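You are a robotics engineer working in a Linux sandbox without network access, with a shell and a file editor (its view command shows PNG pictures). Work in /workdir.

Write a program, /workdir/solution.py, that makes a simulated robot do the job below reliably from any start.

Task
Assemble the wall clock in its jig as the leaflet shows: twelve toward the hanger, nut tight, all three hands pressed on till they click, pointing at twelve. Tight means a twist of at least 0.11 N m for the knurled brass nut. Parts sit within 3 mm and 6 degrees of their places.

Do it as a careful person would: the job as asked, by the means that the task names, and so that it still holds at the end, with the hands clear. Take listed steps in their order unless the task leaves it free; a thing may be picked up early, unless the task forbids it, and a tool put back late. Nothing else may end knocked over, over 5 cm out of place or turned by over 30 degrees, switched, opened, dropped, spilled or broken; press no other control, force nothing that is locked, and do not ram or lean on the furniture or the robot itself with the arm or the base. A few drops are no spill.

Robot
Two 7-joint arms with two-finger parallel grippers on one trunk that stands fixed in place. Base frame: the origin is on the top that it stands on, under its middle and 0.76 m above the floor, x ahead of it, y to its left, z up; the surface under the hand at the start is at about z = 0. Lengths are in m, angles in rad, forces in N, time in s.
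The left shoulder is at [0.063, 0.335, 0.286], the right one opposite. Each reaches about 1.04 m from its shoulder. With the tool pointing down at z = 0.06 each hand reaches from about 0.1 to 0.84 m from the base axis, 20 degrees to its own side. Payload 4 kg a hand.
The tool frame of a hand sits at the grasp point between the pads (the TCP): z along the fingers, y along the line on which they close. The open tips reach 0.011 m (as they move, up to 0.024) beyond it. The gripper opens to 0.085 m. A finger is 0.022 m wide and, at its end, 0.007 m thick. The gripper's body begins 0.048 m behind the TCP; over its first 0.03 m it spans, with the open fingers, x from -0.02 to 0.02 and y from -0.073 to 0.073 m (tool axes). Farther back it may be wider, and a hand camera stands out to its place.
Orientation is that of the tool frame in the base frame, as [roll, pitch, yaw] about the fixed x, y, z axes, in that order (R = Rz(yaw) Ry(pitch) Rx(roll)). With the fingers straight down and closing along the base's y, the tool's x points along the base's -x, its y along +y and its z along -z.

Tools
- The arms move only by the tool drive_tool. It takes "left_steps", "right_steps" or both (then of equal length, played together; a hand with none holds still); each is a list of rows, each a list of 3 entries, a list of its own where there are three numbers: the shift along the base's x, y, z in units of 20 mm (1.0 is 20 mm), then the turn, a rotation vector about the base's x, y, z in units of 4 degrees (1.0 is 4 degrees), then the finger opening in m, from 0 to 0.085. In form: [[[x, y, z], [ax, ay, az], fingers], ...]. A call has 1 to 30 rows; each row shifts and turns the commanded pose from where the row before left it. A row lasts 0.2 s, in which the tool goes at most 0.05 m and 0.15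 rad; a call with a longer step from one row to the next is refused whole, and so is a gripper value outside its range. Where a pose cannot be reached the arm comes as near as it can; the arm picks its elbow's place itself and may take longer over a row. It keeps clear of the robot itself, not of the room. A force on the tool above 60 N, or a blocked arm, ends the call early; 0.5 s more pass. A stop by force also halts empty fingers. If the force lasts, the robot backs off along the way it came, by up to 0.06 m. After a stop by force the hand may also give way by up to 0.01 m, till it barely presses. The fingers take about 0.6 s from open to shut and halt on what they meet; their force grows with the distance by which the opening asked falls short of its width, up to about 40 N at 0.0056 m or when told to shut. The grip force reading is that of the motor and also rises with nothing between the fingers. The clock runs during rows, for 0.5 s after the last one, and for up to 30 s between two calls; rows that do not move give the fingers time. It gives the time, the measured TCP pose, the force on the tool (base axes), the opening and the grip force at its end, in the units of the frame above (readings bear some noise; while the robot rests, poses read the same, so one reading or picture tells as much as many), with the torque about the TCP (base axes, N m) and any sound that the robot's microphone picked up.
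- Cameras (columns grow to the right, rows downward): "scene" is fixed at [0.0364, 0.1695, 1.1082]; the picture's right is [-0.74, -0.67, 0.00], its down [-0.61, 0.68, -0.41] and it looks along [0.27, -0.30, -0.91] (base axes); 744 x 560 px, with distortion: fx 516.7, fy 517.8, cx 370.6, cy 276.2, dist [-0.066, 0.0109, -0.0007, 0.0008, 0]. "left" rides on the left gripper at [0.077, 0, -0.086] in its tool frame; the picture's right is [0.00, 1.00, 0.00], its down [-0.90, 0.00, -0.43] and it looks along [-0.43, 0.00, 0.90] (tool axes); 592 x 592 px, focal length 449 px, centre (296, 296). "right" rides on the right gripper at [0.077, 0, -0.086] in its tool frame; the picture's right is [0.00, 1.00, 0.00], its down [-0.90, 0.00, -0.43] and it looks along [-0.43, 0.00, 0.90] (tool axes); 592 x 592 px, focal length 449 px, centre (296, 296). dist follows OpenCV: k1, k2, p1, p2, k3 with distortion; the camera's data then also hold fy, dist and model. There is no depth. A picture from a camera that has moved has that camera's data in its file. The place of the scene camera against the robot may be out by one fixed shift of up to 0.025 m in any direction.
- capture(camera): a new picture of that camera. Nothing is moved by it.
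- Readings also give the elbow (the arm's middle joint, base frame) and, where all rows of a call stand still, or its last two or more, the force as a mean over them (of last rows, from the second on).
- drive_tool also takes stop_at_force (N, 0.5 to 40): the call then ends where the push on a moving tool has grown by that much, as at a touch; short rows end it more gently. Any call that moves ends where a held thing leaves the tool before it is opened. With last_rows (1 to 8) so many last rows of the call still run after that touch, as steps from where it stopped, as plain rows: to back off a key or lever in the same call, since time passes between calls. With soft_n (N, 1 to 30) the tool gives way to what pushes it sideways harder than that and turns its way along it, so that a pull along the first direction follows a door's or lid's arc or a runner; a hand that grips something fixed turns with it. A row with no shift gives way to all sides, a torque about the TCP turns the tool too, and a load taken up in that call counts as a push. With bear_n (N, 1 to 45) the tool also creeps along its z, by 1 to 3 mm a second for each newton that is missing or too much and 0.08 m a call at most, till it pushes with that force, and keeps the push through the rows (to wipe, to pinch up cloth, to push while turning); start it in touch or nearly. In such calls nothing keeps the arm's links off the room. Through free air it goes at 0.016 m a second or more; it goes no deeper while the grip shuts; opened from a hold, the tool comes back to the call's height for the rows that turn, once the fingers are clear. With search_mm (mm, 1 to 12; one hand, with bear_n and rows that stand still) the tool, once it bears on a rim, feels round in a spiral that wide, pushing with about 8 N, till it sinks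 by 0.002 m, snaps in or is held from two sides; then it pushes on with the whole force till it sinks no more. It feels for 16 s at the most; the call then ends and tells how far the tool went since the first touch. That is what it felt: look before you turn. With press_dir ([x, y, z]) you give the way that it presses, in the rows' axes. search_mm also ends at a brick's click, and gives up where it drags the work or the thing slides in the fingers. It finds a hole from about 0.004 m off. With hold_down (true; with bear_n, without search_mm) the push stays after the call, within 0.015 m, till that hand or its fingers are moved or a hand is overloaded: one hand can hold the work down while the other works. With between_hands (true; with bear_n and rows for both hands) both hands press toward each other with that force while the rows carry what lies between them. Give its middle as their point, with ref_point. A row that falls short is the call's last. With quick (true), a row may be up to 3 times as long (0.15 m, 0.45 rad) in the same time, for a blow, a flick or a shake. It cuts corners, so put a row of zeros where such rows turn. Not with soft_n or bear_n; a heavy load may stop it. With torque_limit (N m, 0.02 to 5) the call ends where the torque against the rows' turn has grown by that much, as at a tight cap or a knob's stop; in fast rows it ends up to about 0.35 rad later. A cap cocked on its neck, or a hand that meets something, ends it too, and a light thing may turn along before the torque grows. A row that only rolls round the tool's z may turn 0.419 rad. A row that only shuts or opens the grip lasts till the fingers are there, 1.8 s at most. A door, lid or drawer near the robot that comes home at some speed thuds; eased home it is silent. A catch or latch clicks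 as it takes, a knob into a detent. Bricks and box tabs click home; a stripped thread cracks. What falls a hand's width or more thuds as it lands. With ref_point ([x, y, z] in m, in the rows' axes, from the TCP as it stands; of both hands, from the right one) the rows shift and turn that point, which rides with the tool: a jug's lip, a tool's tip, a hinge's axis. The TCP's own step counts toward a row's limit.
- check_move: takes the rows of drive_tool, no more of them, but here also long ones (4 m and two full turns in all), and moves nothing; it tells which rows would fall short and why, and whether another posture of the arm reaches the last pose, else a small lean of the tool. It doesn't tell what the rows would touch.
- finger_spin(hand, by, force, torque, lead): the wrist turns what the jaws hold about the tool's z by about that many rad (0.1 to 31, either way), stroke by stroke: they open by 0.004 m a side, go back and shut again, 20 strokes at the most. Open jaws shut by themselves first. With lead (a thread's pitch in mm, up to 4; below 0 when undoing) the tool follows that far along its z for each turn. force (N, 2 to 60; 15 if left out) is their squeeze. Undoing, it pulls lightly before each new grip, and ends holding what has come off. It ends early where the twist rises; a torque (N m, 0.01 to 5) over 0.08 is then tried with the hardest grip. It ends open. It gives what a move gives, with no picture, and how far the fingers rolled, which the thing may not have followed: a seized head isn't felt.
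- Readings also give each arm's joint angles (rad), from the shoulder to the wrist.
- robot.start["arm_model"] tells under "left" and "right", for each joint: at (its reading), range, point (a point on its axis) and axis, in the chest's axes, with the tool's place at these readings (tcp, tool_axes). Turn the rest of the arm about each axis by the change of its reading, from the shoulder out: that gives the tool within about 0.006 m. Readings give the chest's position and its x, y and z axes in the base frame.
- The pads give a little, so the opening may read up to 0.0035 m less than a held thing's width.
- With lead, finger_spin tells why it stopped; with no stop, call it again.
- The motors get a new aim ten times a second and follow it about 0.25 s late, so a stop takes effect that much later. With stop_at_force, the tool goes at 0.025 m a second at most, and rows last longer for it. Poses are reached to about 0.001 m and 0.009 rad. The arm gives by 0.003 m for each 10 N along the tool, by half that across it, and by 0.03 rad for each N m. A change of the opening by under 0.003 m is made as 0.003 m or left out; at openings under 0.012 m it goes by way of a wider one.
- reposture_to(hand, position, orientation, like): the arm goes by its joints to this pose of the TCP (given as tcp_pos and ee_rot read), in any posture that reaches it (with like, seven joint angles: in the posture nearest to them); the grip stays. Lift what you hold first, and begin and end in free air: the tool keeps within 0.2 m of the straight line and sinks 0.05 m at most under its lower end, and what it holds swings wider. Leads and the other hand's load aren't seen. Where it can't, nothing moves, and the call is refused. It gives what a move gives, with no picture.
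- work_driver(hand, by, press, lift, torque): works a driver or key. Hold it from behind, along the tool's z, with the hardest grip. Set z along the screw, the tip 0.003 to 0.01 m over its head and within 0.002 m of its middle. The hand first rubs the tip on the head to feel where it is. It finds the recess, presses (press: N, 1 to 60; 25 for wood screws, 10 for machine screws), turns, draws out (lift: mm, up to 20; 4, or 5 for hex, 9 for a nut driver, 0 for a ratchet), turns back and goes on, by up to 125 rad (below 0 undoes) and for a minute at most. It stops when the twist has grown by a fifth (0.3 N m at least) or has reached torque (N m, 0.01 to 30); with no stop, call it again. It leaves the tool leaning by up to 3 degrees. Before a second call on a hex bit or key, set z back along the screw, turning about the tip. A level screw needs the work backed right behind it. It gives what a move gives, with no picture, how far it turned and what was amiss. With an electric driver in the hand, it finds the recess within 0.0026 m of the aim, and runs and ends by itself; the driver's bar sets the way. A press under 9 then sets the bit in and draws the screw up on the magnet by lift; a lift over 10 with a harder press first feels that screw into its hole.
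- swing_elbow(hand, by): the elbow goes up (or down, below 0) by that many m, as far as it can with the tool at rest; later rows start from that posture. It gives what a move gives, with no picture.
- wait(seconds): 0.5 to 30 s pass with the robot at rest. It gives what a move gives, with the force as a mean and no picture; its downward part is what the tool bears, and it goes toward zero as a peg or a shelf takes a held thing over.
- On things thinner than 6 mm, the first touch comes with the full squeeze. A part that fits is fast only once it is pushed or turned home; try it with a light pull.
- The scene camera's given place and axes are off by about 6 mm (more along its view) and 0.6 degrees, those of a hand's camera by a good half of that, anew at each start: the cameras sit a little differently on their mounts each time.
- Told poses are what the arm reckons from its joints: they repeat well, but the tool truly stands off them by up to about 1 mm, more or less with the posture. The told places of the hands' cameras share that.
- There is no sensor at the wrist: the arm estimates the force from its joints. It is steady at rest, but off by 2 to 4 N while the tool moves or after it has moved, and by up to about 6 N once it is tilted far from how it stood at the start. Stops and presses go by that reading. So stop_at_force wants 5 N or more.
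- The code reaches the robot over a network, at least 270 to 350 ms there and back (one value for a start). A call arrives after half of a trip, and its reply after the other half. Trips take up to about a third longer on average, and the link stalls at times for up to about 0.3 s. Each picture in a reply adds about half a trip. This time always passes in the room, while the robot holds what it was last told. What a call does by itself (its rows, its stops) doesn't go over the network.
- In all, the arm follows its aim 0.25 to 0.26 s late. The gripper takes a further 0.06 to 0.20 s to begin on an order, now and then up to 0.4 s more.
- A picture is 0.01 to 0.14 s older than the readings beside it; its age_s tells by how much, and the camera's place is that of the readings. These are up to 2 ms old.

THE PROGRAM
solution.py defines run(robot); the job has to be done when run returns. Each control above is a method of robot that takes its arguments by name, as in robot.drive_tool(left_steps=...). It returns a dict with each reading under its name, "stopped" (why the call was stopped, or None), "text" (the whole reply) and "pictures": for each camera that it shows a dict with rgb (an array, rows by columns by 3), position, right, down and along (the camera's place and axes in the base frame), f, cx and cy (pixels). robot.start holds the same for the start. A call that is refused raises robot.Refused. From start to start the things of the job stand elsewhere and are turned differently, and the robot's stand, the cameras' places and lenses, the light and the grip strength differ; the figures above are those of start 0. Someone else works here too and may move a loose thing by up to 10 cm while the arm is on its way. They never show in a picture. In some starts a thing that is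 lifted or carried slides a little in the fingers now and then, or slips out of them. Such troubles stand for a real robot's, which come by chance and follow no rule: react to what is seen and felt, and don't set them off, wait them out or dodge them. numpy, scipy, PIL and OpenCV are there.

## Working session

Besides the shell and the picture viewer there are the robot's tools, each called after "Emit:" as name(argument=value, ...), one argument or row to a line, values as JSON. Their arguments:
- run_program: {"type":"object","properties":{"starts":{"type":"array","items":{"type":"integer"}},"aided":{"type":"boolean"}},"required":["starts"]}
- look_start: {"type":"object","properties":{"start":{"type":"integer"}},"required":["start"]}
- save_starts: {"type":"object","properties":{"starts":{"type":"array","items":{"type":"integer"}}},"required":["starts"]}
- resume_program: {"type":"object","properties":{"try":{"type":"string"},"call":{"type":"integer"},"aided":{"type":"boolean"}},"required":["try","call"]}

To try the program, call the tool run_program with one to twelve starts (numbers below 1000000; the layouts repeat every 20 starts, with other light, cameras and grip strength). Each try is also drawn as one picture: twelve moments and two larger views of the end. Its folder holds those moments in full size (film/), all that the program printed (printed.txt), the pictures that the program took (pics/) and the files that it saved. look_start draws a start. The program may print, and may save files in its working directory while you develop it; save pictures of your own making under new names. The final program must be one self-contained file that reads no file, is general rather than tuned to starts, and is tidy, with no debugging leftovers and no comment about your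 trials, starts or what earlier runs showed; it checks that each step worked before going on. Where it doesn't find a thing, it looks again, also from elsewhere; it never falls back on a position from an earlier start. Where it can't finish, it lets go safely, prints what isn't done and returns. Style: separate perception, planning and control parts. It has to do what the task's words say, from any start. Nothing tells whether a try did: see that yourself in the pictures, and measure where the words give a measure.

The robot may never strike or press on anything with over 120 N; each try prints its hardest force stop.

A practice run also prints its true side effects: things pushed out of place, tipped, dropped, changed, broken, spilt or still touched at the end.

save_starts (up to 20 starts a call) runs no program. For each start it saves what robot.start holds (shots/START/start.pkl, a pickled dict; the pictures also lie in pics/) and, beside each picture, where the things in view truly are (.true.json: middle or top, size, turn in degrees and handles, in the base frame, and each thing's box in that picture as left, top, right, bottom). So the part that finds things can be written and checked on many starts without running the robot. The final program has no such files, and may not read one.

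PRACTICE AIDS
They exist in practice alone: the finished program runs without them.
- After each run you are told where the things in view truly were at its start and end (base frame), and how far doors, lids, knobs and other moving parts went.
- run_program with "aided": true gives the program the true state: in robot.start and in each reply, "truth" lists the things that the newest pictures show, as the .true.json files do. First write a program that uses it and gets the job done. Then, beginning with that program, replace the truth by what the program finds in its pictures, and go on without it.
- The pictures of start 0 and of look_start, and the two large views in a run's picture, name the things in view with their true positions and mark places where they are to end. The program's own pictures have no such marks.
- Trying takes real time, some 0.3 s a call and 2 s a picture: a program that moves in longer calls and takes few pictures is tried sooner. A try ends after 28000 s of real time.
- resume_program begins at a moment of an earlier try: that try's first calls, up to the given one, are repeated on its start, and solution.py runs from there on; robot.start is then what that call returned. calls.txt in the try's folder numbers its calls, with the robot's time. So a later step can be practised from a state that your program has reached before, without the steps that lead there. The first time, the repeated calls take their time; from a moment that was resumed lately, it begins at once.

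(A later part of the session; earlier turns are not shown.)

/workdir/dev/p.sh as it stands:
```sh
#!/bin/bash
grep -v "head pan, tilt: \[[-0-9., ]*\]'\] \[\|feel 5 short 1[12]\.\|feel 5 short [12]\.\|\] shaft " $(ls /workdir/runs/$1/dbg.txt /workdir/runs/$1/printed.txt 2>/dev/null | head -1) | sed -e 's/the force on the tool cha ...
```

Emit:
run_program(
  starts=[312,313,314,315,316,317,318,319,320,321,322,323],
)

```text
start 312: the program ran to its end; ended at 677 s after 236 calls; force stops 0; side effects: none; picture: runs/024_start312/film.png
truly, at the start (base frame, m): rubber gasket middle [0.307, -0.055, 0.054], turned -90.0 degrees; berry clock dial middle [0.255, 0.28, 0.057], turned -55.0 degrees; steel washer middle [0.307, -0.12, 0.053], turned -90.0 degrees; knurled brass nut middle [0.307, -0.182, 0.054], turned -90.0 degrees; hour hand middle [0.211, -0.055, 0.057], turned -90.0 degrees; minute hand middle [0.221, -0.119, 0.057], turned -90.0 degrees; second hand middle [0.222, -0.182, 0.058], turned -90.0 degrees; drying box knob middle [0.444, -0.304, 0.08], turned to -35.0 degrees (shut -35.0, open 35.0); leaflet middle [0.591, -0.167, 0.373], turned -89.0 degrees; drying box plug middle [0.37, -0.498, 0.16], turned -180.0 degrees; drying box door middle [0.451, -0.126, 0.127], turned to 0.0 degrees (shut 0.0, open 110.0); drying box cord middle [0.422, -0.44, 0.031]; press screw middle [0.67, 0.27, 0.203], turned to 0.0 degrees (shut 0.0, open 1620.0); clock movement middle [0.268, 0.08, 0.066], turned -90.0 degrees; press ram middle [0.67, 0.25, 0.101], slid to 0.0 (shut 0.0, open 0.036); clock work board middle [0.255, 0.08, 0.03], turned -90.0 degrees
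truly, at the end (base frame, m): berry clock dial middle [0.255, 0.08, 0.067], turned -93.0 degrees; steel washer middle [0.255, 0.08, 0.066], turned -94.0 degrees; knurled brass nut middle [0.255, 0.08, 0.071], turned -116.0 degrees; hour hand middle [0.273, 0.079, 0.079], turned -93.0 degrees; minute hand middle [0.283, 0.079, 0.085], turned -92.0 degrees; second hand middle [0.284, 0.08, 0.092], turned -90.0 degrees; clock work board middle [0.255, 0.08, 0.03], turned -90.0 degrees; leaflet middle [0.591, -0.167, 0.373], turned -89.0 degrees; drying box door middle [0.451, -0.126, 0.127], turned to 0.0 degrees (shut 0.0, open 110.0)
truly, parts that move: drying box knob turns from -35 (shut) to 35 (open) degrees: -35 at the start, -35 to -35 on the way, -35 at the end; drying box door turns from 0 (shut) to 110 (open) degrees: 0 at the start, 0 to 0 on the way, 0 at the end; press screw turns from 0 (shut) to 1620 (open) degrees: 0 at the start, 0 to 0 on the way, 0 at the end; press ram slides from 0 (shut) to 36 (open) mm: 0 at the start, 0 to 0 on the way, 0 at the end; press plate slides from 0 (shut) to 14 (open) mm: -0 at the start, -0 to -0 on the way, -0 at the end
The clock is assembled.

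start 313: the program ran to its end; ended at 664 s after 232 calls; force stops 0; side effects: none; picture: runs/024_start313/film.png
truly, at the start (base frame, m): rubber gasket middle [0.357, -0.105, 0.054], turned -90.0 degrees; berry clock dial middle [0.305, 0.23, 0.057], turned -55.0 degrees; steel washer middle [0.357, -0.17, 0.053], turned -90.0 degrees; knurled brass nut middle [0.357, -0.232, 0.054], turned -90.0 degrees; hour hand middle [0.26, -0.105, 0.057], turned -90.0 degrees; minute hand middle [0.271, -0.169, 0.057], turned -90.0 degrees; second hand middle [0.271, -0.232, 0.058], turned -90.0 degrees; drying box plug middle [0.42, -0.548, 0.16], turned 180.0 degrees; drying box knob middle [0.494, -0.354, 0.08], turned to -35.0 degrees (shut -35.0, open 35.0); drying box cord middle [0.471, -0.49, 0.031]; leaflet middle [0.63, -0.215, 0.373], turned -90.0 degrees; drying box door middle [0.501, -0.176, 0.127], turned to 0.0 degrees (shut 0.0, open 110.0); press screw middle [0.72, 0.219, 0.203], turned to 0.0 degrees (shut 0.0, open 1620.0); clock movement middle [0.318, 0.03, 0.066], turned -90.0 degrees; clock work board middle [0.305, 0.03, 0.03], turned -90.0 degrees; press ram middle [0.72, 0.2, 0.101], slid to 0.0 (shut 0.0, open 0.036)
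truly, at the end (base frame, m): berry clock dial middle [0.305, 0.031, 0.067], turned -92.0 degrees; steel washer middle [0.305, 0.031, 0.066], turned -93.0 degrees; knurled brass nut middle [0.305, 0.03, 0.071], turned -105.0 degrees; hour hand middle [0.323, 0.03, 0.079], turned -92.0 degrees; minute hand middle [0.333, 0.029, 0.085], turned -93.0 degrees; second hand middle [0.334, 0.029, 0.092], turned -92.0 degrees; clock work board middle [0.305, 0.03, 0.03], turned -90.0 degrees; leaflet middle [0.63, -0.215, 0.373], turned -90.0 degrees; drying box door middle [0.501, -0.176, 0.127], turned to 0.0 degrees (shut 0.0, open 110.0)
truly, parts that move: drying box knob turns from -35 (shut) to 35 (open) degrees: -35 at the start, -35 to -35 on the way, -35 at the end; drying box door turns from 0 (shut) to 110 (open) degrees: 0 at the start, 0 to 0 on the way, 0 at the end; press screw turns from 0 (shut) to 1620 (open) degrees: 0 at the start, 0 to 0 on the way, 0 at the end; press ram slides from 0 (shut) to 36 (open) mm: 0 at the start, 0 to 0 on the way, 0 at the end; press plate slides from 0 (shut) to 14 (open) mm: -0 at the start, -0 to -0 on the way, -0 at the end; kitchen scale tare button slides from 0 (shut) to 2 (open) mm: -0 at the start, -0 to -0 on the way, -0 at the end
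The clock is assembled.

start 314: the program ran to its end; ended at 736 s after 260 calls; force stops 0; side effects: none; picture: runs/024_start314/film.png
truly, at the start (base frame, m): rubber gasket middle [0.307, -0.005, 0.054], turned -90.0 degrees; berry clock dial middle [0.255, 0.33, 0.057], turned -55.0 degrees; steel washer middle [0.307, -0.07, 0.053], turned -90.0 degrees; knurled brass nut middle [0.307, -0.132, 0.054], turned -90.0 degrees; hour hand middle [0.21, -0.005, 0.057], turned -90.0 degrees; minute hand middle [0.221, -0.069, 0.057], turned -90.0 degrees; second hand middle [0.221, -0.132, 0.058], turned -90.0 degrees; leaflet middle [0.573, -0.113, 0.373], turned -90.0 degrees; drying box door middle [0.451, -0.076, 0.127], turned to 0.0 degrees (shut 0.0, open 110.0); drying box knob middle [0.444, -0.254, 0.08], turned to -35.0 degrees (shut -35.0, open 35.0); drying box plug middle [0.37, -0.448, 0.16], turned 180.0 degrees; press screw middle [0.67, 0.319, 0.203], turned to 0.0 degrees (shut 0.0, open 1620.0); clock movement middle [0.268, 0.13, 0.066], turned -90.0 degrees; drying box cord middle [0.421, -0.39, 0.031]; clock work board middle [0.255, 0.13, 0.03], turned -90.0 degrees; press ram middle [0.67, 0.3, 0.101], slid to 0.0 (shut 0.0, open 0.036)
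truly, at the end (base frame, m): berry clock dial middle [0.255, 0.13, 0.067], turned -93.0 degrees; steel washer middle [0.256, 0.13, 0.066], turned -95.0 degrees; knurled brass nut middle [0.255, 0.13, 0.071], turned -106.0 degrees; hour hand middle [0.273, 0.13, 0.079], turned -91.0 degrees; minute hand middle [0.283, 0.13, 0.085], turned -91.0 degrees; second hand middle [0.284, 0.13, 0.092], turned -91.0 degrees; clock work board middle [0.255, 0.13, 0.03], turned -90.0 degrees; drying box door middle [0.451, -0.076, 0.127], turned to 0.0 degrees (shut 0.0, open 110.0); leaflet middle [0.573, -0.113, 0.373], turned -90.0 degrees
truly, parts that move: drying box door turns from 0 (shut) to 110 (open) degrees: 0 at the start, 0 to 0 on the way, 0 at the end; drying box knob turns from -35 (shut) to 35 (open) degrees: -35 at the start, -35 to -35 on the way, -35 at the end; press screw turns from 0 (shut) to 1620 (open) degrees: 0 at the start, 0 to 0 on the way, 0 at the end; press ram slides from 0 (shut) to 36 (open) mm: 0 at the start, 0 to 0 on the way, 0 at the end; press plate slides from 0 (shut) to 14 (open) mm: -0 at the start, -0 to -0 on the way, -0 at the end; kitchen scale tare button slides from 0 (shut) to 2 (open) mm: -0 at the start, -0 to -0 on the way, -0 at the end
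The clock is assembled.

start 315: the program ran to its end; ended at 754 s after 269 calls; force stops 0; side effects: none; picture: runs/024_start315/film.png
truly, at the start (base frame, m): rubber gasket middle [0.357, -0.005, 0.054], turned -90.0 degrees; berry clock dial middle [0.305, 0.33, 0.057], turned -55.0 degrees; steel washer middle [0.357, -0.07, 0.053], turned -90.0 degrees; knurled brass nut middle [0.357, -0.132, 0.054], turned -90.0 degrees; hour hand middle [0.26, -0.005, 0.057], turned -90.0 degrees; minute hand middle [0.271, -0.069, 0.057], turned -90.0 degrees; second hand middle [0.271, -0.132, 0.058], turned -90.0 degrees; drying box knob middle [0.494, -0.254, 0.08], turned to -35.0 degrees (shut -35.0, open 35.0); drying box plug middle [0.42, -0.448, 0.16], turned 180.0 degrees; drying box door middle [0.501, -0.076, 0.127], turned to 0.0 degrees (shut 0.0, open 110.0); leaflet middle [0.63, -0.115, 0.373], turned -90.0 degrees; drying box cord middle [0.471, -0.39, 0.031]; clock movement middle [0.318, 0.13, 0.066], turned -90.0 degrees; clock work board middle [0.305, 0.13, 0.03], turned -90.0 degrees; press screw middle [0.72, 0.319, 0.203], turned to 0.0 degrees (shut 0.0, open 1620.0); press ram middle [0.72, 0.3, 0.101], slid to 0.0 (shut 0.0, open 0.036)
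truly, at the end (base frame, m): berry clock dial middle [0.305, 0.131, 0.067], turned -93.0 degrees; steel washer middle [0.305, 0.131, 0.066], turned -93.0 degrees; knurled brass nut middle [0.305, 0.13, 0.071], turned -113.0 degrees; hour hand middle [0.323, 0.13, 0.079], turned -92.0 degrees; minute hand middle [0.333, 0.13, 0.085], turned -92.0 degrees; second hand middle [0.334, 0.129, 0.092], turned -92.0 degrees; clock work board middle [0.305, 0.13, 0.03], turned -90.0 degrees; drying box door middle [0.501, -0.076, 0.127], turned to 0.0 degrees (shut 0.0, open 110.0); leaflet middle [0.63, -0.115, 0.373], turned -90.0 degrees
truly, parts that move: drying box knob turns from -35 (shut) to 35 (open) degrees: -35 at the start, -35 to -35 on the way, -35 at the end; drying box door turns from 0 (shut) to 110 (open) degrees: 0 at the start, 0 to 0 on the way, 0 at the end; press screw turns from 0 (shut) to 1620 (open) degrees: 0 at the start, 0 to 0 on the way, 0 at the end; press ram slides from 0 (shut) to 36 (open) mm: 0 at the start, 0 to 0 on the way, 0 at the end; press plate slides from 0 (shut) to 14 (open) mm: -0 at the start, -0 to -0 on the way, -0 at the end
The clock is assembled.

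start 316: the program ran to its end; ended at 694 s after 249 calls; force stops 0; side effects: none; picture: runs/024_start316/film.png
truly, at the start (base frame, m): rubber gasket middle [0.307, -0.005, 0.054], turned -90.0 degrees; berry clock dial middle [0.255, 0.33, 0.057], turned -55.0 degrees; steel washer middle [0.307, -0.07, 0.053], turned -90.0 degrees; knurled brass nut middle [0.307, -0.132, 0.054], turned -90.0 degrees; hour hand middle [0.21, -0.005, 0.057], turned -90.0 degrees; minute hand middle [0.221, -0.069, 0.057], turned -90.0 degrees; second hand middle [0.221, -0.132, 0.058], turned -90.0 degrees; leaflet middle [0.58, -0.115, 0.373], turned -90.0 degrees; drying box door middle [0.451, -0.076, 0.127], turned to 0.0 degrees (shut 0.0, open 110.0); drying box knob middle [0.444, -0.254, 0.08], turned to -35.0 degrees (shut -35.0, open 35.0); press screw middle [0.67, 0.319, 0.203], turned to 0.0 degrees (shut 0.0, open 1620.0); clock movement middle [0.268, 0.13, 0.066], turned -90.0 degrees; drying box plug middle [0.37, -0.448, 0.16], turned 180.0 degrees; clock work board middle [0.255, 0.13, 0.03], turned -90.0 degrees; press ram middle [0.67, 0.3, 0.101], slid to 0.0 (shut 0.0, open 0.036); press plate middle [0.67, 0.3, 0.069], slid to -0.0 (shut 0.0, open 0.014)
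truly, at the end (base frame, m): berry clock dial middle [0.254, 0.131, 0.067], turned -95.0 degrees; steel washer middle [0.255, 0.13, 0.066], turned -94.0 degrees; knurled brass nut middle [0.255, 0.13, 0.071], turned -115.0 degrees; hour hand middle [0.272, 0.13, 0.079], turned -91.0 degrees; minute hand middle [0.282, 0.129, 0.085], turned -93.0 degrees; second hand middle [0.283, 0.13, 0.092], turned -92.0 degrees; clock work board middle [0.255, 0.13, 0.03], turned -90.0 degrees; leaflet middle [0.58, -0.115, 0.373], turned -90.0 degrees; drying box door middle [0.451, -0.076, 0.127], turned to 0.0 degrees (shut 0.0, open 110.0)
truly, parts that move: drying box door turns from 0 (shut) to 110 (open) degrees: 0 at the start, 0 to 0 on the way, 0 at the end; drying box knob turns from -35 (shut) to 35 (open) degrees: -35 at the start, -35 to -35 on the way, -35 at the end; press screw turns from 0 (shut) to 1620 (open) degrees: 0 at the start, 0 to 0 on the way, 0 at the end; press ram slides from 0 (shut) to 36 (open) mm: 0 at the start, 0 to 0 on the way, 0 at the end; press plate slides from 0 (shut) to 14 (open) mm: -0 at the start, -0 to -0 on the way, -0 at the end; kitchen scale tare button slides from 0 (shut) to 2 (open) mm: -0 at the start, -0 to -0 on the way, -0 at the end
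The clock is assembled.

start 317: the program ran to its end; ended at 671 s after 246 calls; force stops 0; side effects: none; picture: runs/024_start317/film.png
truly, at the start (base frame, m): rubber gasket middle [0.307, -0.005, 0.054], turned -90.0 degrees; berry clock dial middle [0.255, 0.33, 0.057], turned -55.0 degrees; steel washer middle [0.307, -0.07, 0.053], turned -90.0 degrees; knurled brass nut middle [0.307, -0.132, 0.054], turned -90.0 degrees; hour hand middle [0.21, -0.005, 0.057], turned -90.0 degrees; minute hand middle [0.221, -0.069, 0.057], turned -90.0 degrees; second hand middle [0.221, -0.132, 0.058], turned -90.0 degrees; leaflet middle [0.58, -0.115, 0.373], turned -90.0 degrees; drying box door middle [0.451, -0.076, 0.127], turned to 0.0 degrees (shut 0.0, open 110.0); drying box knob middle [0.444, -0.254, 0.08], turned to -35.0 degrees (shut -35.0, open 35.0); press screw middle [0.67, 0.319, 0.203], turned to 0.0 degrees (shut 0.0, open 1620.0); drying box plug middle [0.37, -0.448, 0.16], turned 180.0 degrees; clock movement middle [0.268, 0.13, 0.066], turned -90.0 degrees; press ram middle [0.67, 0.3, 0.101], slid to 0.0 (shut 0.0, open 0.036); clock work board middle [0.255, 0.13, 0.03], turned -90.0 degrees; press plate middle [0.67, 0.3, 0.069], slid to -0.0 (shut 0.0, open 0.014)
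truly, at the end (base frame, m): berry clock dial middle [0.255, 0.129, 0.067], turned -91.0 degrees; steel washer middle [0.255, 0.129, 0.066], turned -92.0 degrees; knurled brass nut middle [0.255, 0.13, 0.071], turned -112.0 degrees; hour hand middle [0.272, 0.129, 0.079], turned -92.0 degrees; minute hand middle [0.283, 0.129, 0.085], turned -91.0 degrees; second hand middle [0.283, 0.129, 0.092], turned -91.0 degrees; clock work board middle [0.255, 0.13, 0.03], turned -90.0 degrees; leaflet middle [0.58, -0.115, 0.373], turned -90.0 degrees; drying box door middle [0.451, -0.076, 0.127], turned to 0.0 degrees (shut 0.0, open 110.0)
truly, parts that move: drying box door turns from 0 (shut) to 110 (open) degrees: 0 at the start, 0 to 0 on the way, 0 at the end; drying box knob turns from -35 (shut) to 35 (open) degrees: -35 at the start, -35 to -35 on the way, -35 at the end; press screw turns from 0 (shut) to 1620 (open) degrees: 0 at the start, 0 to 0 on the way, 0 at the end; press ram slides from 0 (shut) to 36 (open) mm: 0 at the start, 0 to 0 on the way, 0 at the end; press plate slides from 0 (shut) to 14 (open) mm: -0 at the start, -0 to -0 on the way, -0 at the end; kitchen scale tare button slides from 0 (shut) to 2 (open) mm: -0 at the start, -0 to -0 on the way, -0 at the end
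The clock is assembled.

start 318: the program ran to its end; ended at 657 s after 239 calls; force stops 0; side effects: none; picture: runs/024_start318/film.png
truly, at the start (base frame, m): rubber gasket middle [0.307, -0.005, 0.054], turned -90.0 degrees; berry clock dial middle [0.255, 0.33, 0.057], turned -55.0 degrees; steel washer middle [0.307, -0.07, 0.053], turned -90.0 degrees; knurled brass nut middle [0.307, -0.132, 0.054], turned -90.0 degrees; hour hand middle [0.21, -0.005, 0.057], turned -90.0 degrees; minute hand middle [0.221, -0.069, 0.057], turned -90.0 degrees; second hand middle [0.221, -0.132, 0.058], turned -90.0 degrees; leaflet middle [0.58, -0.115, 0.373], turned -90.0 degrees; drying box door middle [0.451, -0.076, 0.127], turned to 0.0 degrees (shut 0.0, open 110.0); drying box knob middle [0.444, -0.254, 0.08], turned to -35.0 degrees (shut -35.0, open 35.0); press screw middle [0.67, 0.319, 0.203], turned to 0.0 degrees (shut 0.0, open 1620.0); clock movement middle [0.268, 0.13, 0.066], turned -90.0 degrees; drying box plug middle [0.37, -0.448, 0.16], turned 180.0 degrees; clock work board middle [0.255, 0.13, 0.03], turned -90.0 degrees; press ram middle [0.67, 0.3, 0.101], slid to 0.0 (shut 0.0, open 0.036); press plate middle [0.67, 0.3, 0.069], slid to -0.0 (shut 0.0, open 0.014)
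truly, at the end (base frame, m): berry clock dial middle [0.254, 0.131, 0.067], turned -91.0 degrees; steel washer middle [0.254, 0.131, 0.066], turned -88.0 degrees; knurled brass nut middle [0.255, 0.13, 0.071], turned -112.0 degrees; hour hand middle [0.272, 0.13, 0.079], turned -90.0 degrees; minute hand middle [0.283, 0.13, 0.085], turned -91.0 degrees; second hand middle [0.283, 0.13, 0.092], turned -90.0 degrees; clock work board middle [0.255, 0.13, 0.03], turned -90.0 degrees; leaflet middle [0.58, -0.115, 0.373], turned -90.0 degrees; drying box door middle [0.451, -0.076, 0.127], turned to 0.0 degrees (shut 0.0, open 110.0)
truly, parts that move: drying box door turns from 0 (shut) to 110 (open) degrees: 0 at the start, 0 to 0 on the way, 0 at the end; drying box knob turns from -35 (shut) to 35 (open) degrees: -35 at the start, -35 to -35 on the way, -35 at the end; press screw turns from 0 (shut) to 1620 (open) degrees: 0 at the start, 0 to 0 on the way, 0 at the end; press ram slides from 0 (shut) to 36 (open) mm: 0 at the start, 0 to 0 on the way, 0 at the end; press plate slides from 0 (shut) to 14 (open) mm: -0 at the start, -0 to -0 on the way, -0 at the end
The clock is assembled.

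start 319: the program ran to its end; ended at 674 s after 237 calls; force stops 0; side effects: none; picture: runs/024_start319/film.png
truly, at the start (base frame, m): rubber gasket middle [0.307, -0.005, 0.054], turned -90.0 degrees; berry clock dial middle [0.255, 0.33, 0.057], turned -55.0 degrees; steel washer middle [0.307, -0.07, 0.053], turned -90.0 degrees; knurled brass nut middle [0.307, -0.132, 0.054], turned -90.0 degrees; hour hand middle [0.21, -0.005, 0.057], turned -90.0 degrees; minute hand middle [0.221, -0.069, 0.057], turned -90.0 degrees; second hand middle [0.221, -0.132, 0.058], turned -90.0 degrees; leaflet middle [0.587, -0.112, 0.373], turned -92.0 degrees; drying box door middle [0.451, -0.076, 0.127], turned to 0.0 degrees (shut 0.0, open 110.0); clock movement middle [0.268, 0.13, 0.066], turned -90.0 degrees; press screw middle [0.67, 0.319, 0.203], turned to 0.0 degrees (shut 0.0, open 1620.0); clock work board middle [0.255, 0.13, 0.03], turned -90.0 degrees; drying box knob middle [0.444, -0.254, 0.08], turned to -35.0 degrees (shut -35.0, open 35.0); press ram middle [0.67, 0.3, 0.101], slid to 0.0 (shut 0.0, open 0.036); press plate middle [0.67, 0.3, 0.069], slid to -0.0 (shut 0.0, open 0.014); drying box plug middle [0.37, -0.448, 0.16], turned 180.0 degrees
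truly, at the end (base frame, m): berry clock dial middle [0.255, 0.131, 0.067], turned -92.0 degrees; steel washer middle [0.255, 0.13, 0.066], turned -92.0 degrees; knurled brass nut middle [0.255, 0.13, 0.071], turned -114.0 degrees; hour hand middle [0.272, 0.13, 0.079], turned -92.0 degrees; minute hand middle [0.283, 0.13, 0.085], turned -91.0 degrees; second hand middle [0.283, 0.13, 0.092], turned -90.0 degrees; clock work board middle [0.255, 0.13, 0.03], turned -90.0 degrees; leaflet middle [0.587, -0.112, 0.373], turned -92.0 degrees; drying box door middle [0.451, -0.076, 0.127], turned to 0.0 degrees (shut 0.0, open 110.0)
truly, parts that move: drying box door turns from 0 (shut) to 110 (open) degrees: 0 at the start, 0 to 0 on the way, 0 at the end; press screw turns from 0 (shut) to 1620 (open) degrees: 0 at the start, 0 to 0 on the way, 0 at the end; drying box knob turns from -35 (shut) to 35 (open) degrees: -35 at the start, -35 to -35 on the way, -35 at the end; press ram slides from 0 (shut) to 36 (open) mm: 0 at the start, 0 to 0 on the way, 0 at the end; press plate slides from 0 (shut) to 14 (open) mm: -0 at the start, -0 to -0 on the way, -0 at the end; kitchen scale tare button slides from 0 (shut) to 2 (open) mm: -0 at the start, -0 to -0 on the way, -0 at the end
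The clock is assembled.

start 320: the program ran to its end; ended at 809 s after 277 calls; force stops 0; side effects: none; picture: runs/024_start320/film.png
truly, at the start (base frame, m): rubber gasket middle [0.357, -0.055, 0.054], turned -90.0 degrees; berry clock dial middle [0.305, 0.28, 0.057], turned -55.0 degrees; steel washer middle [0.357, -0.12, 0.053], turned -90.0 degrees; knurled brass nut middle [0.357, -0.182, 0.054], turned -90.0 degrees; hour hand middle [0.261, -0.055, 0.057], turned -90.0 degrees; minute hand middle [0.271, -0.119, 0.057], turned -90.0 degrees; second hand middle [0.272, -0.182, 0.058], turned -90.0 degrees; leaflet middle [0.63, -0.165, 0.373], turned -90.0 degrees; drying box plug middle [0.42, -0.498, 0.16], turned -180.0 degrees; drying box knob middle [0.494, -0.304, 0.08], turned to -35.0 degrees (shut -35.0, open 35.0); drying box door middle [0.501, -0.126, 0.127], turned to 0.0 degrees (shut 0.0, open 110.0); press screw middle [0.72, 0.27, 0.203], turned to 0.0 degrees (shut 0.0, open 1620.0); drying box cord middle [0.472, -0.44, 0.031]; press ram middle [0.72, 0.25, 0.101], slid to 0.0 (shut 0.0, open 0.036); clock movement middle [0.318, 0.08, 0.066], turned -90.0 degrees; press plate middle [0.72, 0.25, 0.069], slid to -0.0 (shut 0.0, open 0.014)
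truly, at the end (base frame, m): berry clock dial middle [0.305, 0.08, 0.067], turned -89.0 degrees; steel washer middle [0.305, 0.08, 0.066], turned -89.0 degrees; knurled brass nut middle [0.305, 0.08, 0.071], turned -113.0 degrees; hour hand middle [0.322, 0.08, 0.079], turned -91.0 degrees; minute hand middle [0.333, 0.08, 0.085], turned -90.0 degrees; second hand middle [0.333, 0.08, 0.092], turned -89.0 degrees; clock work board middle [0.305, 0.08, 0.03], turned -90.0 degrees; drying box door middle [0.501, -0.126, 0.127], turned to 0.0 degrees (shut 0.0, open 110.0); leaflet middle [0.63, -0.165, 0.373], turned -90.0 degrees
truly, parts that move: drying box knob turns from -35 (shut) to 35 (open) degrees: -35 at the start, -35 to -35 on the way, -35 at the end; drying box door turns from 0 (shut) to 110 (open) degrees: 0 at the start, 0 to 0 on the way, 0 at the end; press screw turns from 0 (shut) to 1620 (open) degrees: 0 at the start, 0 to 0 on the way, 0 at the end; press ram slides from 0 (shut) to 36 (open) mm: 0 at the start, 0 to 0 on the way, 0 at the end; press plate slides from 0 (shut) to 14 (open) mm: -0 at the start, -0 to -0 on the way, -0 at the end
The clock is assembled.

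start 321: the program ran to its end; ended at 679 s after 238 calls; force stops 0; side effects: none; picture: runs/024_start321/film.png
truly, at the start (base frame, m): rubber gasket middle [0.357, -0.005, 0.054], turned -90.0 degrees; berry clock dial middle [0.305, 0.33, 0.057], turned -55.0 degrees; steel washer middle [0.357, -0.07, 0.053], turned -90.0 degrees; knurled brass nut middle [0.357, -0.132, 0.054], turned -90.0 degrees; hour hand middle [0.261, -0.005, 0.057], turned -90.0 degrees; minute hand middle [0.271, -0.069, 0.057], turned -90.0 degrees; second hand middle [0.272, -0.132, 0.058], turned -90.0 degrees; leaflet middle [0.63, -0.115, 0.373], turned -90.0 degrees; drying box door middle [0.501, -0.076, 0.127], turned to 0.0 degrees (shut 0.0, open 110.0); drying box knob middle [0.494, -0.254, 0.08], turned to -35.0 degrees (shut -35.0, open 35.0); clock movement middle [0.318, 0.13, 0.066], turned -90.0 degrees; clock work board middle [0.305, 0.13, 0.03], turned -90.0 degrees; press screw middle [0.72, 0.32, 0.203], turned to 0.0 degrees (shut 0.0, open 1620.0); press ram middle [0.72, 0.3, 0.101], slid to 0.0 (shut 0.0, open 0.036); drying box cord middle [0.472, -0.39, 0.031]; press plate middle [0.72, 0.3, 0.069], slid to -0.0 (shut 0.0, open 0.014)
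truly, at the end (base frame, m): berry clock dial middle [0.305, 0.13, 0.067], turned -90.0 degrees; steel washer middle [0.304, 0.13, 0.066], turned -92.0 degrees; knurled brass nut middle [0.305, 0.129, 0.071], turned -115.0 degrees; hour hand middle [0.322, 0.129, 0.079], turned -91.0 degrees; minute hand middle [0.333, 0.129, 0.085], turned -91.0 degrees; second hand middle [0.333, 0.129, 0.092], turned -91.0 degrees; clock work board middle [0.305, 0.13, 0.03], turned -90.0 degrees; drying box door middle [0.501, -0.076, 0.127], turned to 0.0 degrees (shut 0.0, open 110.0); leaflet middle [0.63, -0.115, 0.373], turned -90.0 degrees
truly, parts that move: drying box door turns from 0 (shut) to 110 (open) degrees: 0 at the start, 0 to 0 on the way, 0 at the end; drying box knob turns from -35 (shut) to 35 (open) degrees: -35 at the start, -35 to -35 on the way, -35 at the end; press screw turns from 0 (shut) to 1620 (open) degrees: 0 at the start, 0 to 0 on the way, 0 at the end; press ram slides from 0 (shut) to 36 (open) mm: 0 at the start, 0 to 0 on the way, 0 at the end; press plate slides from 0 (shut) to 14 (open) mm: -0 at the start, -0 to -0 on the way, -0 at the end; kitchen scale tare button slides from 0 (shut) to 2 (open) mm: -0 at the start, -0 to -0 on the way, -0 at the end
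The clock is assembled.

start 322: the program ran to its end; ended at 671 s after 239 calls; force stops 0; side effects: none; picture: runs/024_start322/film.png
truly, at the start (base frame, m): rubber gasket middle [0.307, -0.005, 0.054], turned -90.0 degrees; berry clock dial middle [0.255, 0.33, 0.057], turned -55.0 degrees; steel washer middle [0.307, -0.07, 0.053], turned -90.0 degrees; knurled brass nut middle [0.307, -0.132, 0.054], turned -90.0 degrees; hour hand middle [0.21, -0.005, 0.057], turned -90.0 degrees; minute hand middle [0.221, -0.069, 0.057], turned -90.0 degrees; second hand middle [0.221, -0.132, 0.058], turned -90.0 degrees; leaflet middle [0.58, -0.115, 0.373], turned -90.0 degrees; press screw middle [0.67, 0.319, 0.203], turned to 0.0 degrees (shut 0.0, open 1620.0); drying box door middle [0.451, -0.076, 0.127], turned to 0.0 degrees (shut 0.0, open 110.0); drying box knob middle [0.444, -0.254, 0.08], turned to -35.0 degrees (shut -35.0, open 35.0); press ram middle [0.67, 0.3, 0.101], slid to 0.0 (shut 0.0, open 0.036); press plate middle [0.67, 0.3, 0.069], slid to -0.0 (shut 0.0, open 0.014); drying box plug middle [0.37, -0.448, 0.16], turned 180.0 degrees; drying box cord middle [0.421, -0.39, 0.031]; clock work board middle [0.255, 0.13, 0.03], turned -90.0 degrees
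truly, at the end (base frame, m): berry clock dial middle [0.255, 0.13, 0.067], turned -92.0 degrees; steel washer middle [0.255, 0.13, 0.066], turned -93.0 degrees; knurled brass nut middle [0.255, 0.13, 0.071], turned -112.0 degrees; hour hand middle [0.272, 0.13, 0.079], turned -89.0 degrees; minute hand middle [0.283, 0.129, 0.085], turned -91.0 degrees; second hand middle [0.283, 0.129, 0.092], turned -91.0 degrees; clock work board middle [0.255, 0.13, 0.03], turned -90.0 degrees; drying box door middle [0.451, -0.076, 0.127], turned to 0.0 degrees (shut 0.0, open 110.0); leaflet middle [0.58, -0.115, 0.373], turned -90.0 degrees
truly, parts that move: press screw turns from 0 (shut) to 1620 (open) degrees: 0 at the start, 0 to 0 on the way, 0 at the end; drying box door turns from 0 (shut) to 110 (open) degrees: 0 at the start, 0 to 0 on the way, 0 at the end; drying box knob turns from -35 (shut) to 35 (open) degrees: -35 at the start, -35 to -35 on the way, -35 at the end; press ram slides from 0 (shut) to 36 (open) mm: 0 at the start, 0 to 0 on the way, 0 at the end; press plate slides from 0 (shut) to 14 (open) mm: -0 at the start, -0 to -0 on the way, -0 at the end; kitchen scale tare button slides from 0 (shut) to 2 (open) mm: -0 at the start, -0 to -0 on the way, -0 at the end
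The clock is assembled.

start 323: the program ran to its end; ended at 692 s after 241 calls; force stops 0; side effects: none; picture: runs/024_start323/film.png
truly, at the start (base frame, m): rubber gasket middle [0.307, -0.055, 0.054], turned -90.0 degrees; berry clock dial middle [0.255, 0.28, 0.057], turned -55.0 degrees; steel washer middle [0.307, -0.12, 0.053], turned -90.0 degrees; knurled brass nut middle [0.307, -0.182, 0.054], turned -90.0 degrees; hour hand middle [0.211, -0.055, 0.057], turned -90.0 degrees; minute hand middle [0.221, -0.119, 0.057], turned -90.0 degrees; second hand middle [0.222, -0.182, 0.058], turned -90.0 degrees; leaflet middle [0.58, -0.165, 0.373], turned -90.0 degrees; drying box door middle [0.451, -0.126, 0.127], turned to 0.0 degrees (shut 0.0, open 110.0); drying box knob middle [0.444, -0.304, 0.08], turned to -35.0 degrees (shut -35.0, open 35.0); drying box plug middle [0.37, -0.498, 0.16], turned -180.0 degrees; press screw middle [0.67, 0.27, 0.203], turned to 0.0 degrees (shut 0.0, open 1620.0); clock movement middle [0.268, 0.08, 0.066], turned -90.0 degrees; press ram middle [0.67, 0.25, 0.101], slid to 0.0 (shut 0.0, open 0.036); clock work board middle [0.255, 0.08, 0.03], turned -90.0 degrees; drying box cord middle [0.422, -0.44, 0.031]
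truly, at the end (base frame, m): berry clock dial middle [0.256, 0.081, 0.067], turned -91.0 degrees; minute hand middle [0.27, -0.087, 0.043], turned 104.0 degrees; second hand middle [0.222, -0.182, 0.058], turned -90.0 degrees; clock work board middle [0.255, 0.08, 0.03], turned -90.0 degrees; drying box door middle [0.451, -0.126, 0.127], turned to 0.0 degrees (shut 0.0, open 110.0); drying box knob middle [0.444, -0.304, 0.08], turned to -35.0 degrees (shut -35.0, open 35.0); leaflet middle [0.58, -0.165, 0.373], turned -90.0 degrees; drying box cord middle [0.422, -0.44, 0.031]; drying box plug middle [0.37, -0.498, 0.16], turned -180.0 degrees
truly, parts that move: drying box door turns from 0 (shut) to 110 (open) degrees: 0 at the start, 0 to 0 on the way, 0 at the end; drying box knob turns from -35 (shut) to 35 (open) degrees: -35 at the start, -35 to -35 on the way, -35 at the end; press screw turns from 0 (shut) to 1620 (open) degrees: 0 at the start, 0 to 0 on the way, 0 at the end; press ram slides from 0 (shut) to 36 (open) mm: 0 at the start, 0 to 0 on the way, 0 at the end; press plate slides from 0 (shut) to 14 (open) mm: -0 at the start, -0 to -0 on the way, -0 at the end
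Stopped: the minute hand could not be fitted
Could not withdraw the hand: the arm fell short
Not fitted: minute hand, second hand
```

```bash
cd /workdir; dev/p.sh 024_start323 18 90 220
```

```text
[486 c139 p36] home left
[495 c143 p38] confirm nut 2 [255.8 79.6 67.3] t[ 0. -1.] h0.3 0.37 
[530 c161 p44] confirm hour hand 2 [255.9 79.9 77.5] t[ 6. -0.] h2.1 0.45 
[542 c166 p44] !! drive_tool F ['heard: snap'] [0.2552, 0.0785, 0.1058] 0.0079 
[542 c166 p44] feel 24 short 14.1 F [-0.3, 1.9, 1.9]
[554 c172 p46] confirm hour hand 2 [256.1 79.6 76.2] t[ 0. -2.] h2.0 0.44 
[569 c181 p49] held minute hand [-0.7 -0.2 0. ] [-0.3 0.5 -0.2] 
[572 c182 p49] !! drive_tool the held thing left the tool [] [0.2321, -0.1047, 0.0905] 0.0 
[572 c182 p49] >> minute hand: the held thing left the tool; trying again
[601 c192 p53] inspect minute hand [223.6 -97.6 45.4] t[180. 180.] h-9.9 0.56 
[601 c192 p53] grasp minute hand (([ 250.2, -102.2, 63.4]), ([ 0.1, 0. , -0. ]), 'cost 14.4 open 19 spare 0.0', ([27, 0, 5]), )
[628 c194 p54] confirm minute hand 4 [223.4 -97.5 46. ] t[179. 180.] h-10.0 0.55 
[635 c199 p55] set down [238.9 -93.8 48.5] t[154. 141.] h1.2 [ 20. 36.4 -21. ]
[644 c203 p55] !! drive_tool None [': row 1 (row 1: the arm would meet the other arm; short by 0.007 m and 0.0 rad)'] [0.256, -0.1033, 0.0744] 0.0149 
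[644 c203 p55] >> minute hand: the arm fell short; trying again
[647 c205 p55] !! drive_tool None [': row 1 (row 1: the arm would meet the other arm; short by 0.007 m and 0.0 rad)'] [0.256, -0.1033, 0.0744] 0.0208 
[647 c205 p55] >> minute hand: the arm fell short; trying again
[650 c207 p55] !! drive_tool None [': row 1 (row 1: the arm would meet the other arm; short by 0.007 m and 0.0 rad)'] [0.256, -0.1033, 0.0744] 0.0267 
[650 c207 p55] >> minute hand: the arm fell short; trying again
[652 c209 p55] !! drive_tool None [': row 1 (row 1: the arm would meet the other arm; short by 0.007 m and 0.0 rad)'] [0.256, -0.1033, 0.0744] 0.0327 
[652 c209 p55] >> minute hand: the arm fell short; trying again
[655 c211 p55] !! drive_tool None [': row 1 (row 1: the arm would meet the other arm; short by 0.007 m and 0.0 rad)'] [0.256, -0.1033, 0.0744] 0.0393 
[655 c211 p55] >> minute hand: the arm fell short; trying again
[657 c213 p55] !! drive_tool None [': row 1 (row 1: the arm would meet the other arm; short by 0.007 m and 0.0 rad)'] [0.256, -0.1033, 0.0744] 0.0452 
[657 c213 p55] >> minute hand: the arm fell short; trying again
[660 c215 p55] !! drive_tool None [': row 1 (row 1: the arm would meet the other arm; short by 0.007 m and 0.0 rad)'] [0.256, -0.1033, 0.0744] 0.0512 
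[660 c215 p55] >> minute hand: the arm fell short; trying again
[663 c217 p55] !! drive_tool None [': row 1 (row 1: the arm would meet the other arm; short by 0.007 m and 0.0 rad)'] [0.256, -0.1033, 0.0747] 0.0568 
[663 c217 p55] >> minute hand: the arm fell short; trying again
[665 c219 p55] !! drive_tool None [': row 1 (row 1: the arm would meet the other arm; short by 0.007 m and 0.0 rad)'] [0.256, -0.1033, 0.0749] 0.0627 
[665 c219 p55] >> minute hand: the arm fell short; trying again
[668 c221 p55] !! drive_tool None [': row 1 (row 1: the arm would meet the other arm; short by 0.007 m and 0.0 rad)'] [0.2561, -0.1032, 0.0743] 0.0686 
[668 c221 p55] >> minute hand: the arm fell short; trying again
[670 c223 p55] !! drive_tool None [': row 1 (row 1: the arm would meet the other arm; short by 0.007 m and 0.0 rad)'] [0.256, -0.1032, 0.0746] 0.0749 
[670 c223 p55] >> minute hand: the arm fell short; trying again
[673 c225 p55] !! drive_tool None [': row 1 (row 1: the arm would meet the other arm; short by 0.007 m and 0.0 rad)'] [0.256, -0.1032, 0.0746] 0.0815 
[673 c225 p55] >> minute hand: the arm fell short; trying again
[675 c227 p55] !! drive_tool None [': row 1 (row 1: the arm would meet the other arm; short by 0.007 m and 0.0 rad)'] [0.256, -0.1032, 0.0746] 0.0851 
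[675 c227 p55] >> minute hand: the arm fell short; trying again
[677 c229 p55] !! drive_tool None [': row 1 (row 1: the arm would meet the other arm; short by 0.007 m and 0.0 rad)'] [0.256, -0.1032, 0.0746] 0.0851 
[677 c229 p55] >> minute hand: the arm fell short; trying again
[680 c231 p55] !! drive_tool None [': row 1 (row 1: the arm would meet the other arm; short by 0.007 m and 0.0 rad)'] [0.256, -0.1032, 0.0746] 0.0851 
[680 c231 p55] >> minute hand: the arm fell short; trying again
[682 c233 p55] !! drive_tool None [': row 1 (row 1: the arm would meet the other arm; short by 0.007 m and 0.0 rad)'] [0.256, -0.1032, 0.0746] 0.0851 
[682 c233 p55] >> minute hand: the arm fell short; trying again
[685 c235 p55] !! drive_tool None [': row 1 (row 1: the arm would meet the other arm; short by 0.007 m and 0.0 rad)'] [0.256, -0.1032, 0.0746] 0.0851 
[685 c235 p55] >> minute hand: the arm fell short; trying again
[687 c237 p55] !! drive_tool None [': row 1 (row 1: the arm would meet the other arm; short by 0.007 m and 0.0 rad)'] [0.256, -0.1032, 0.0746] 0.0851 
[687 c237 p55] >> minute hand: the arm fell short; trying again
[689 c239 p55] !! drive_tool None [': row 1 (row 1: the arm would meet the other arm; short by 0.007 m and 0.0 rad)'] [0.256, -0.1032, 0.0746] 0.0851 
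[689 c239 p55] >> minute hand: the arm fell short; trying again
[689 c239 p55] >> Stopped: the minute hand could not be fitted
[692 c241 p55] !! drive_tool None [': row 1 (row 1: the arm would meet the other arm; short by 0.007 m and 0.0 rad)'] [0.256, -0.1032, 0.0746] 0.0851 
[692 c241 p55] >> Could not withdraw the hand: the arm fell short
[692 c241 p55] >> Not fitted: minute hand, second hand
[692 c241 p55] end cpu 86
```

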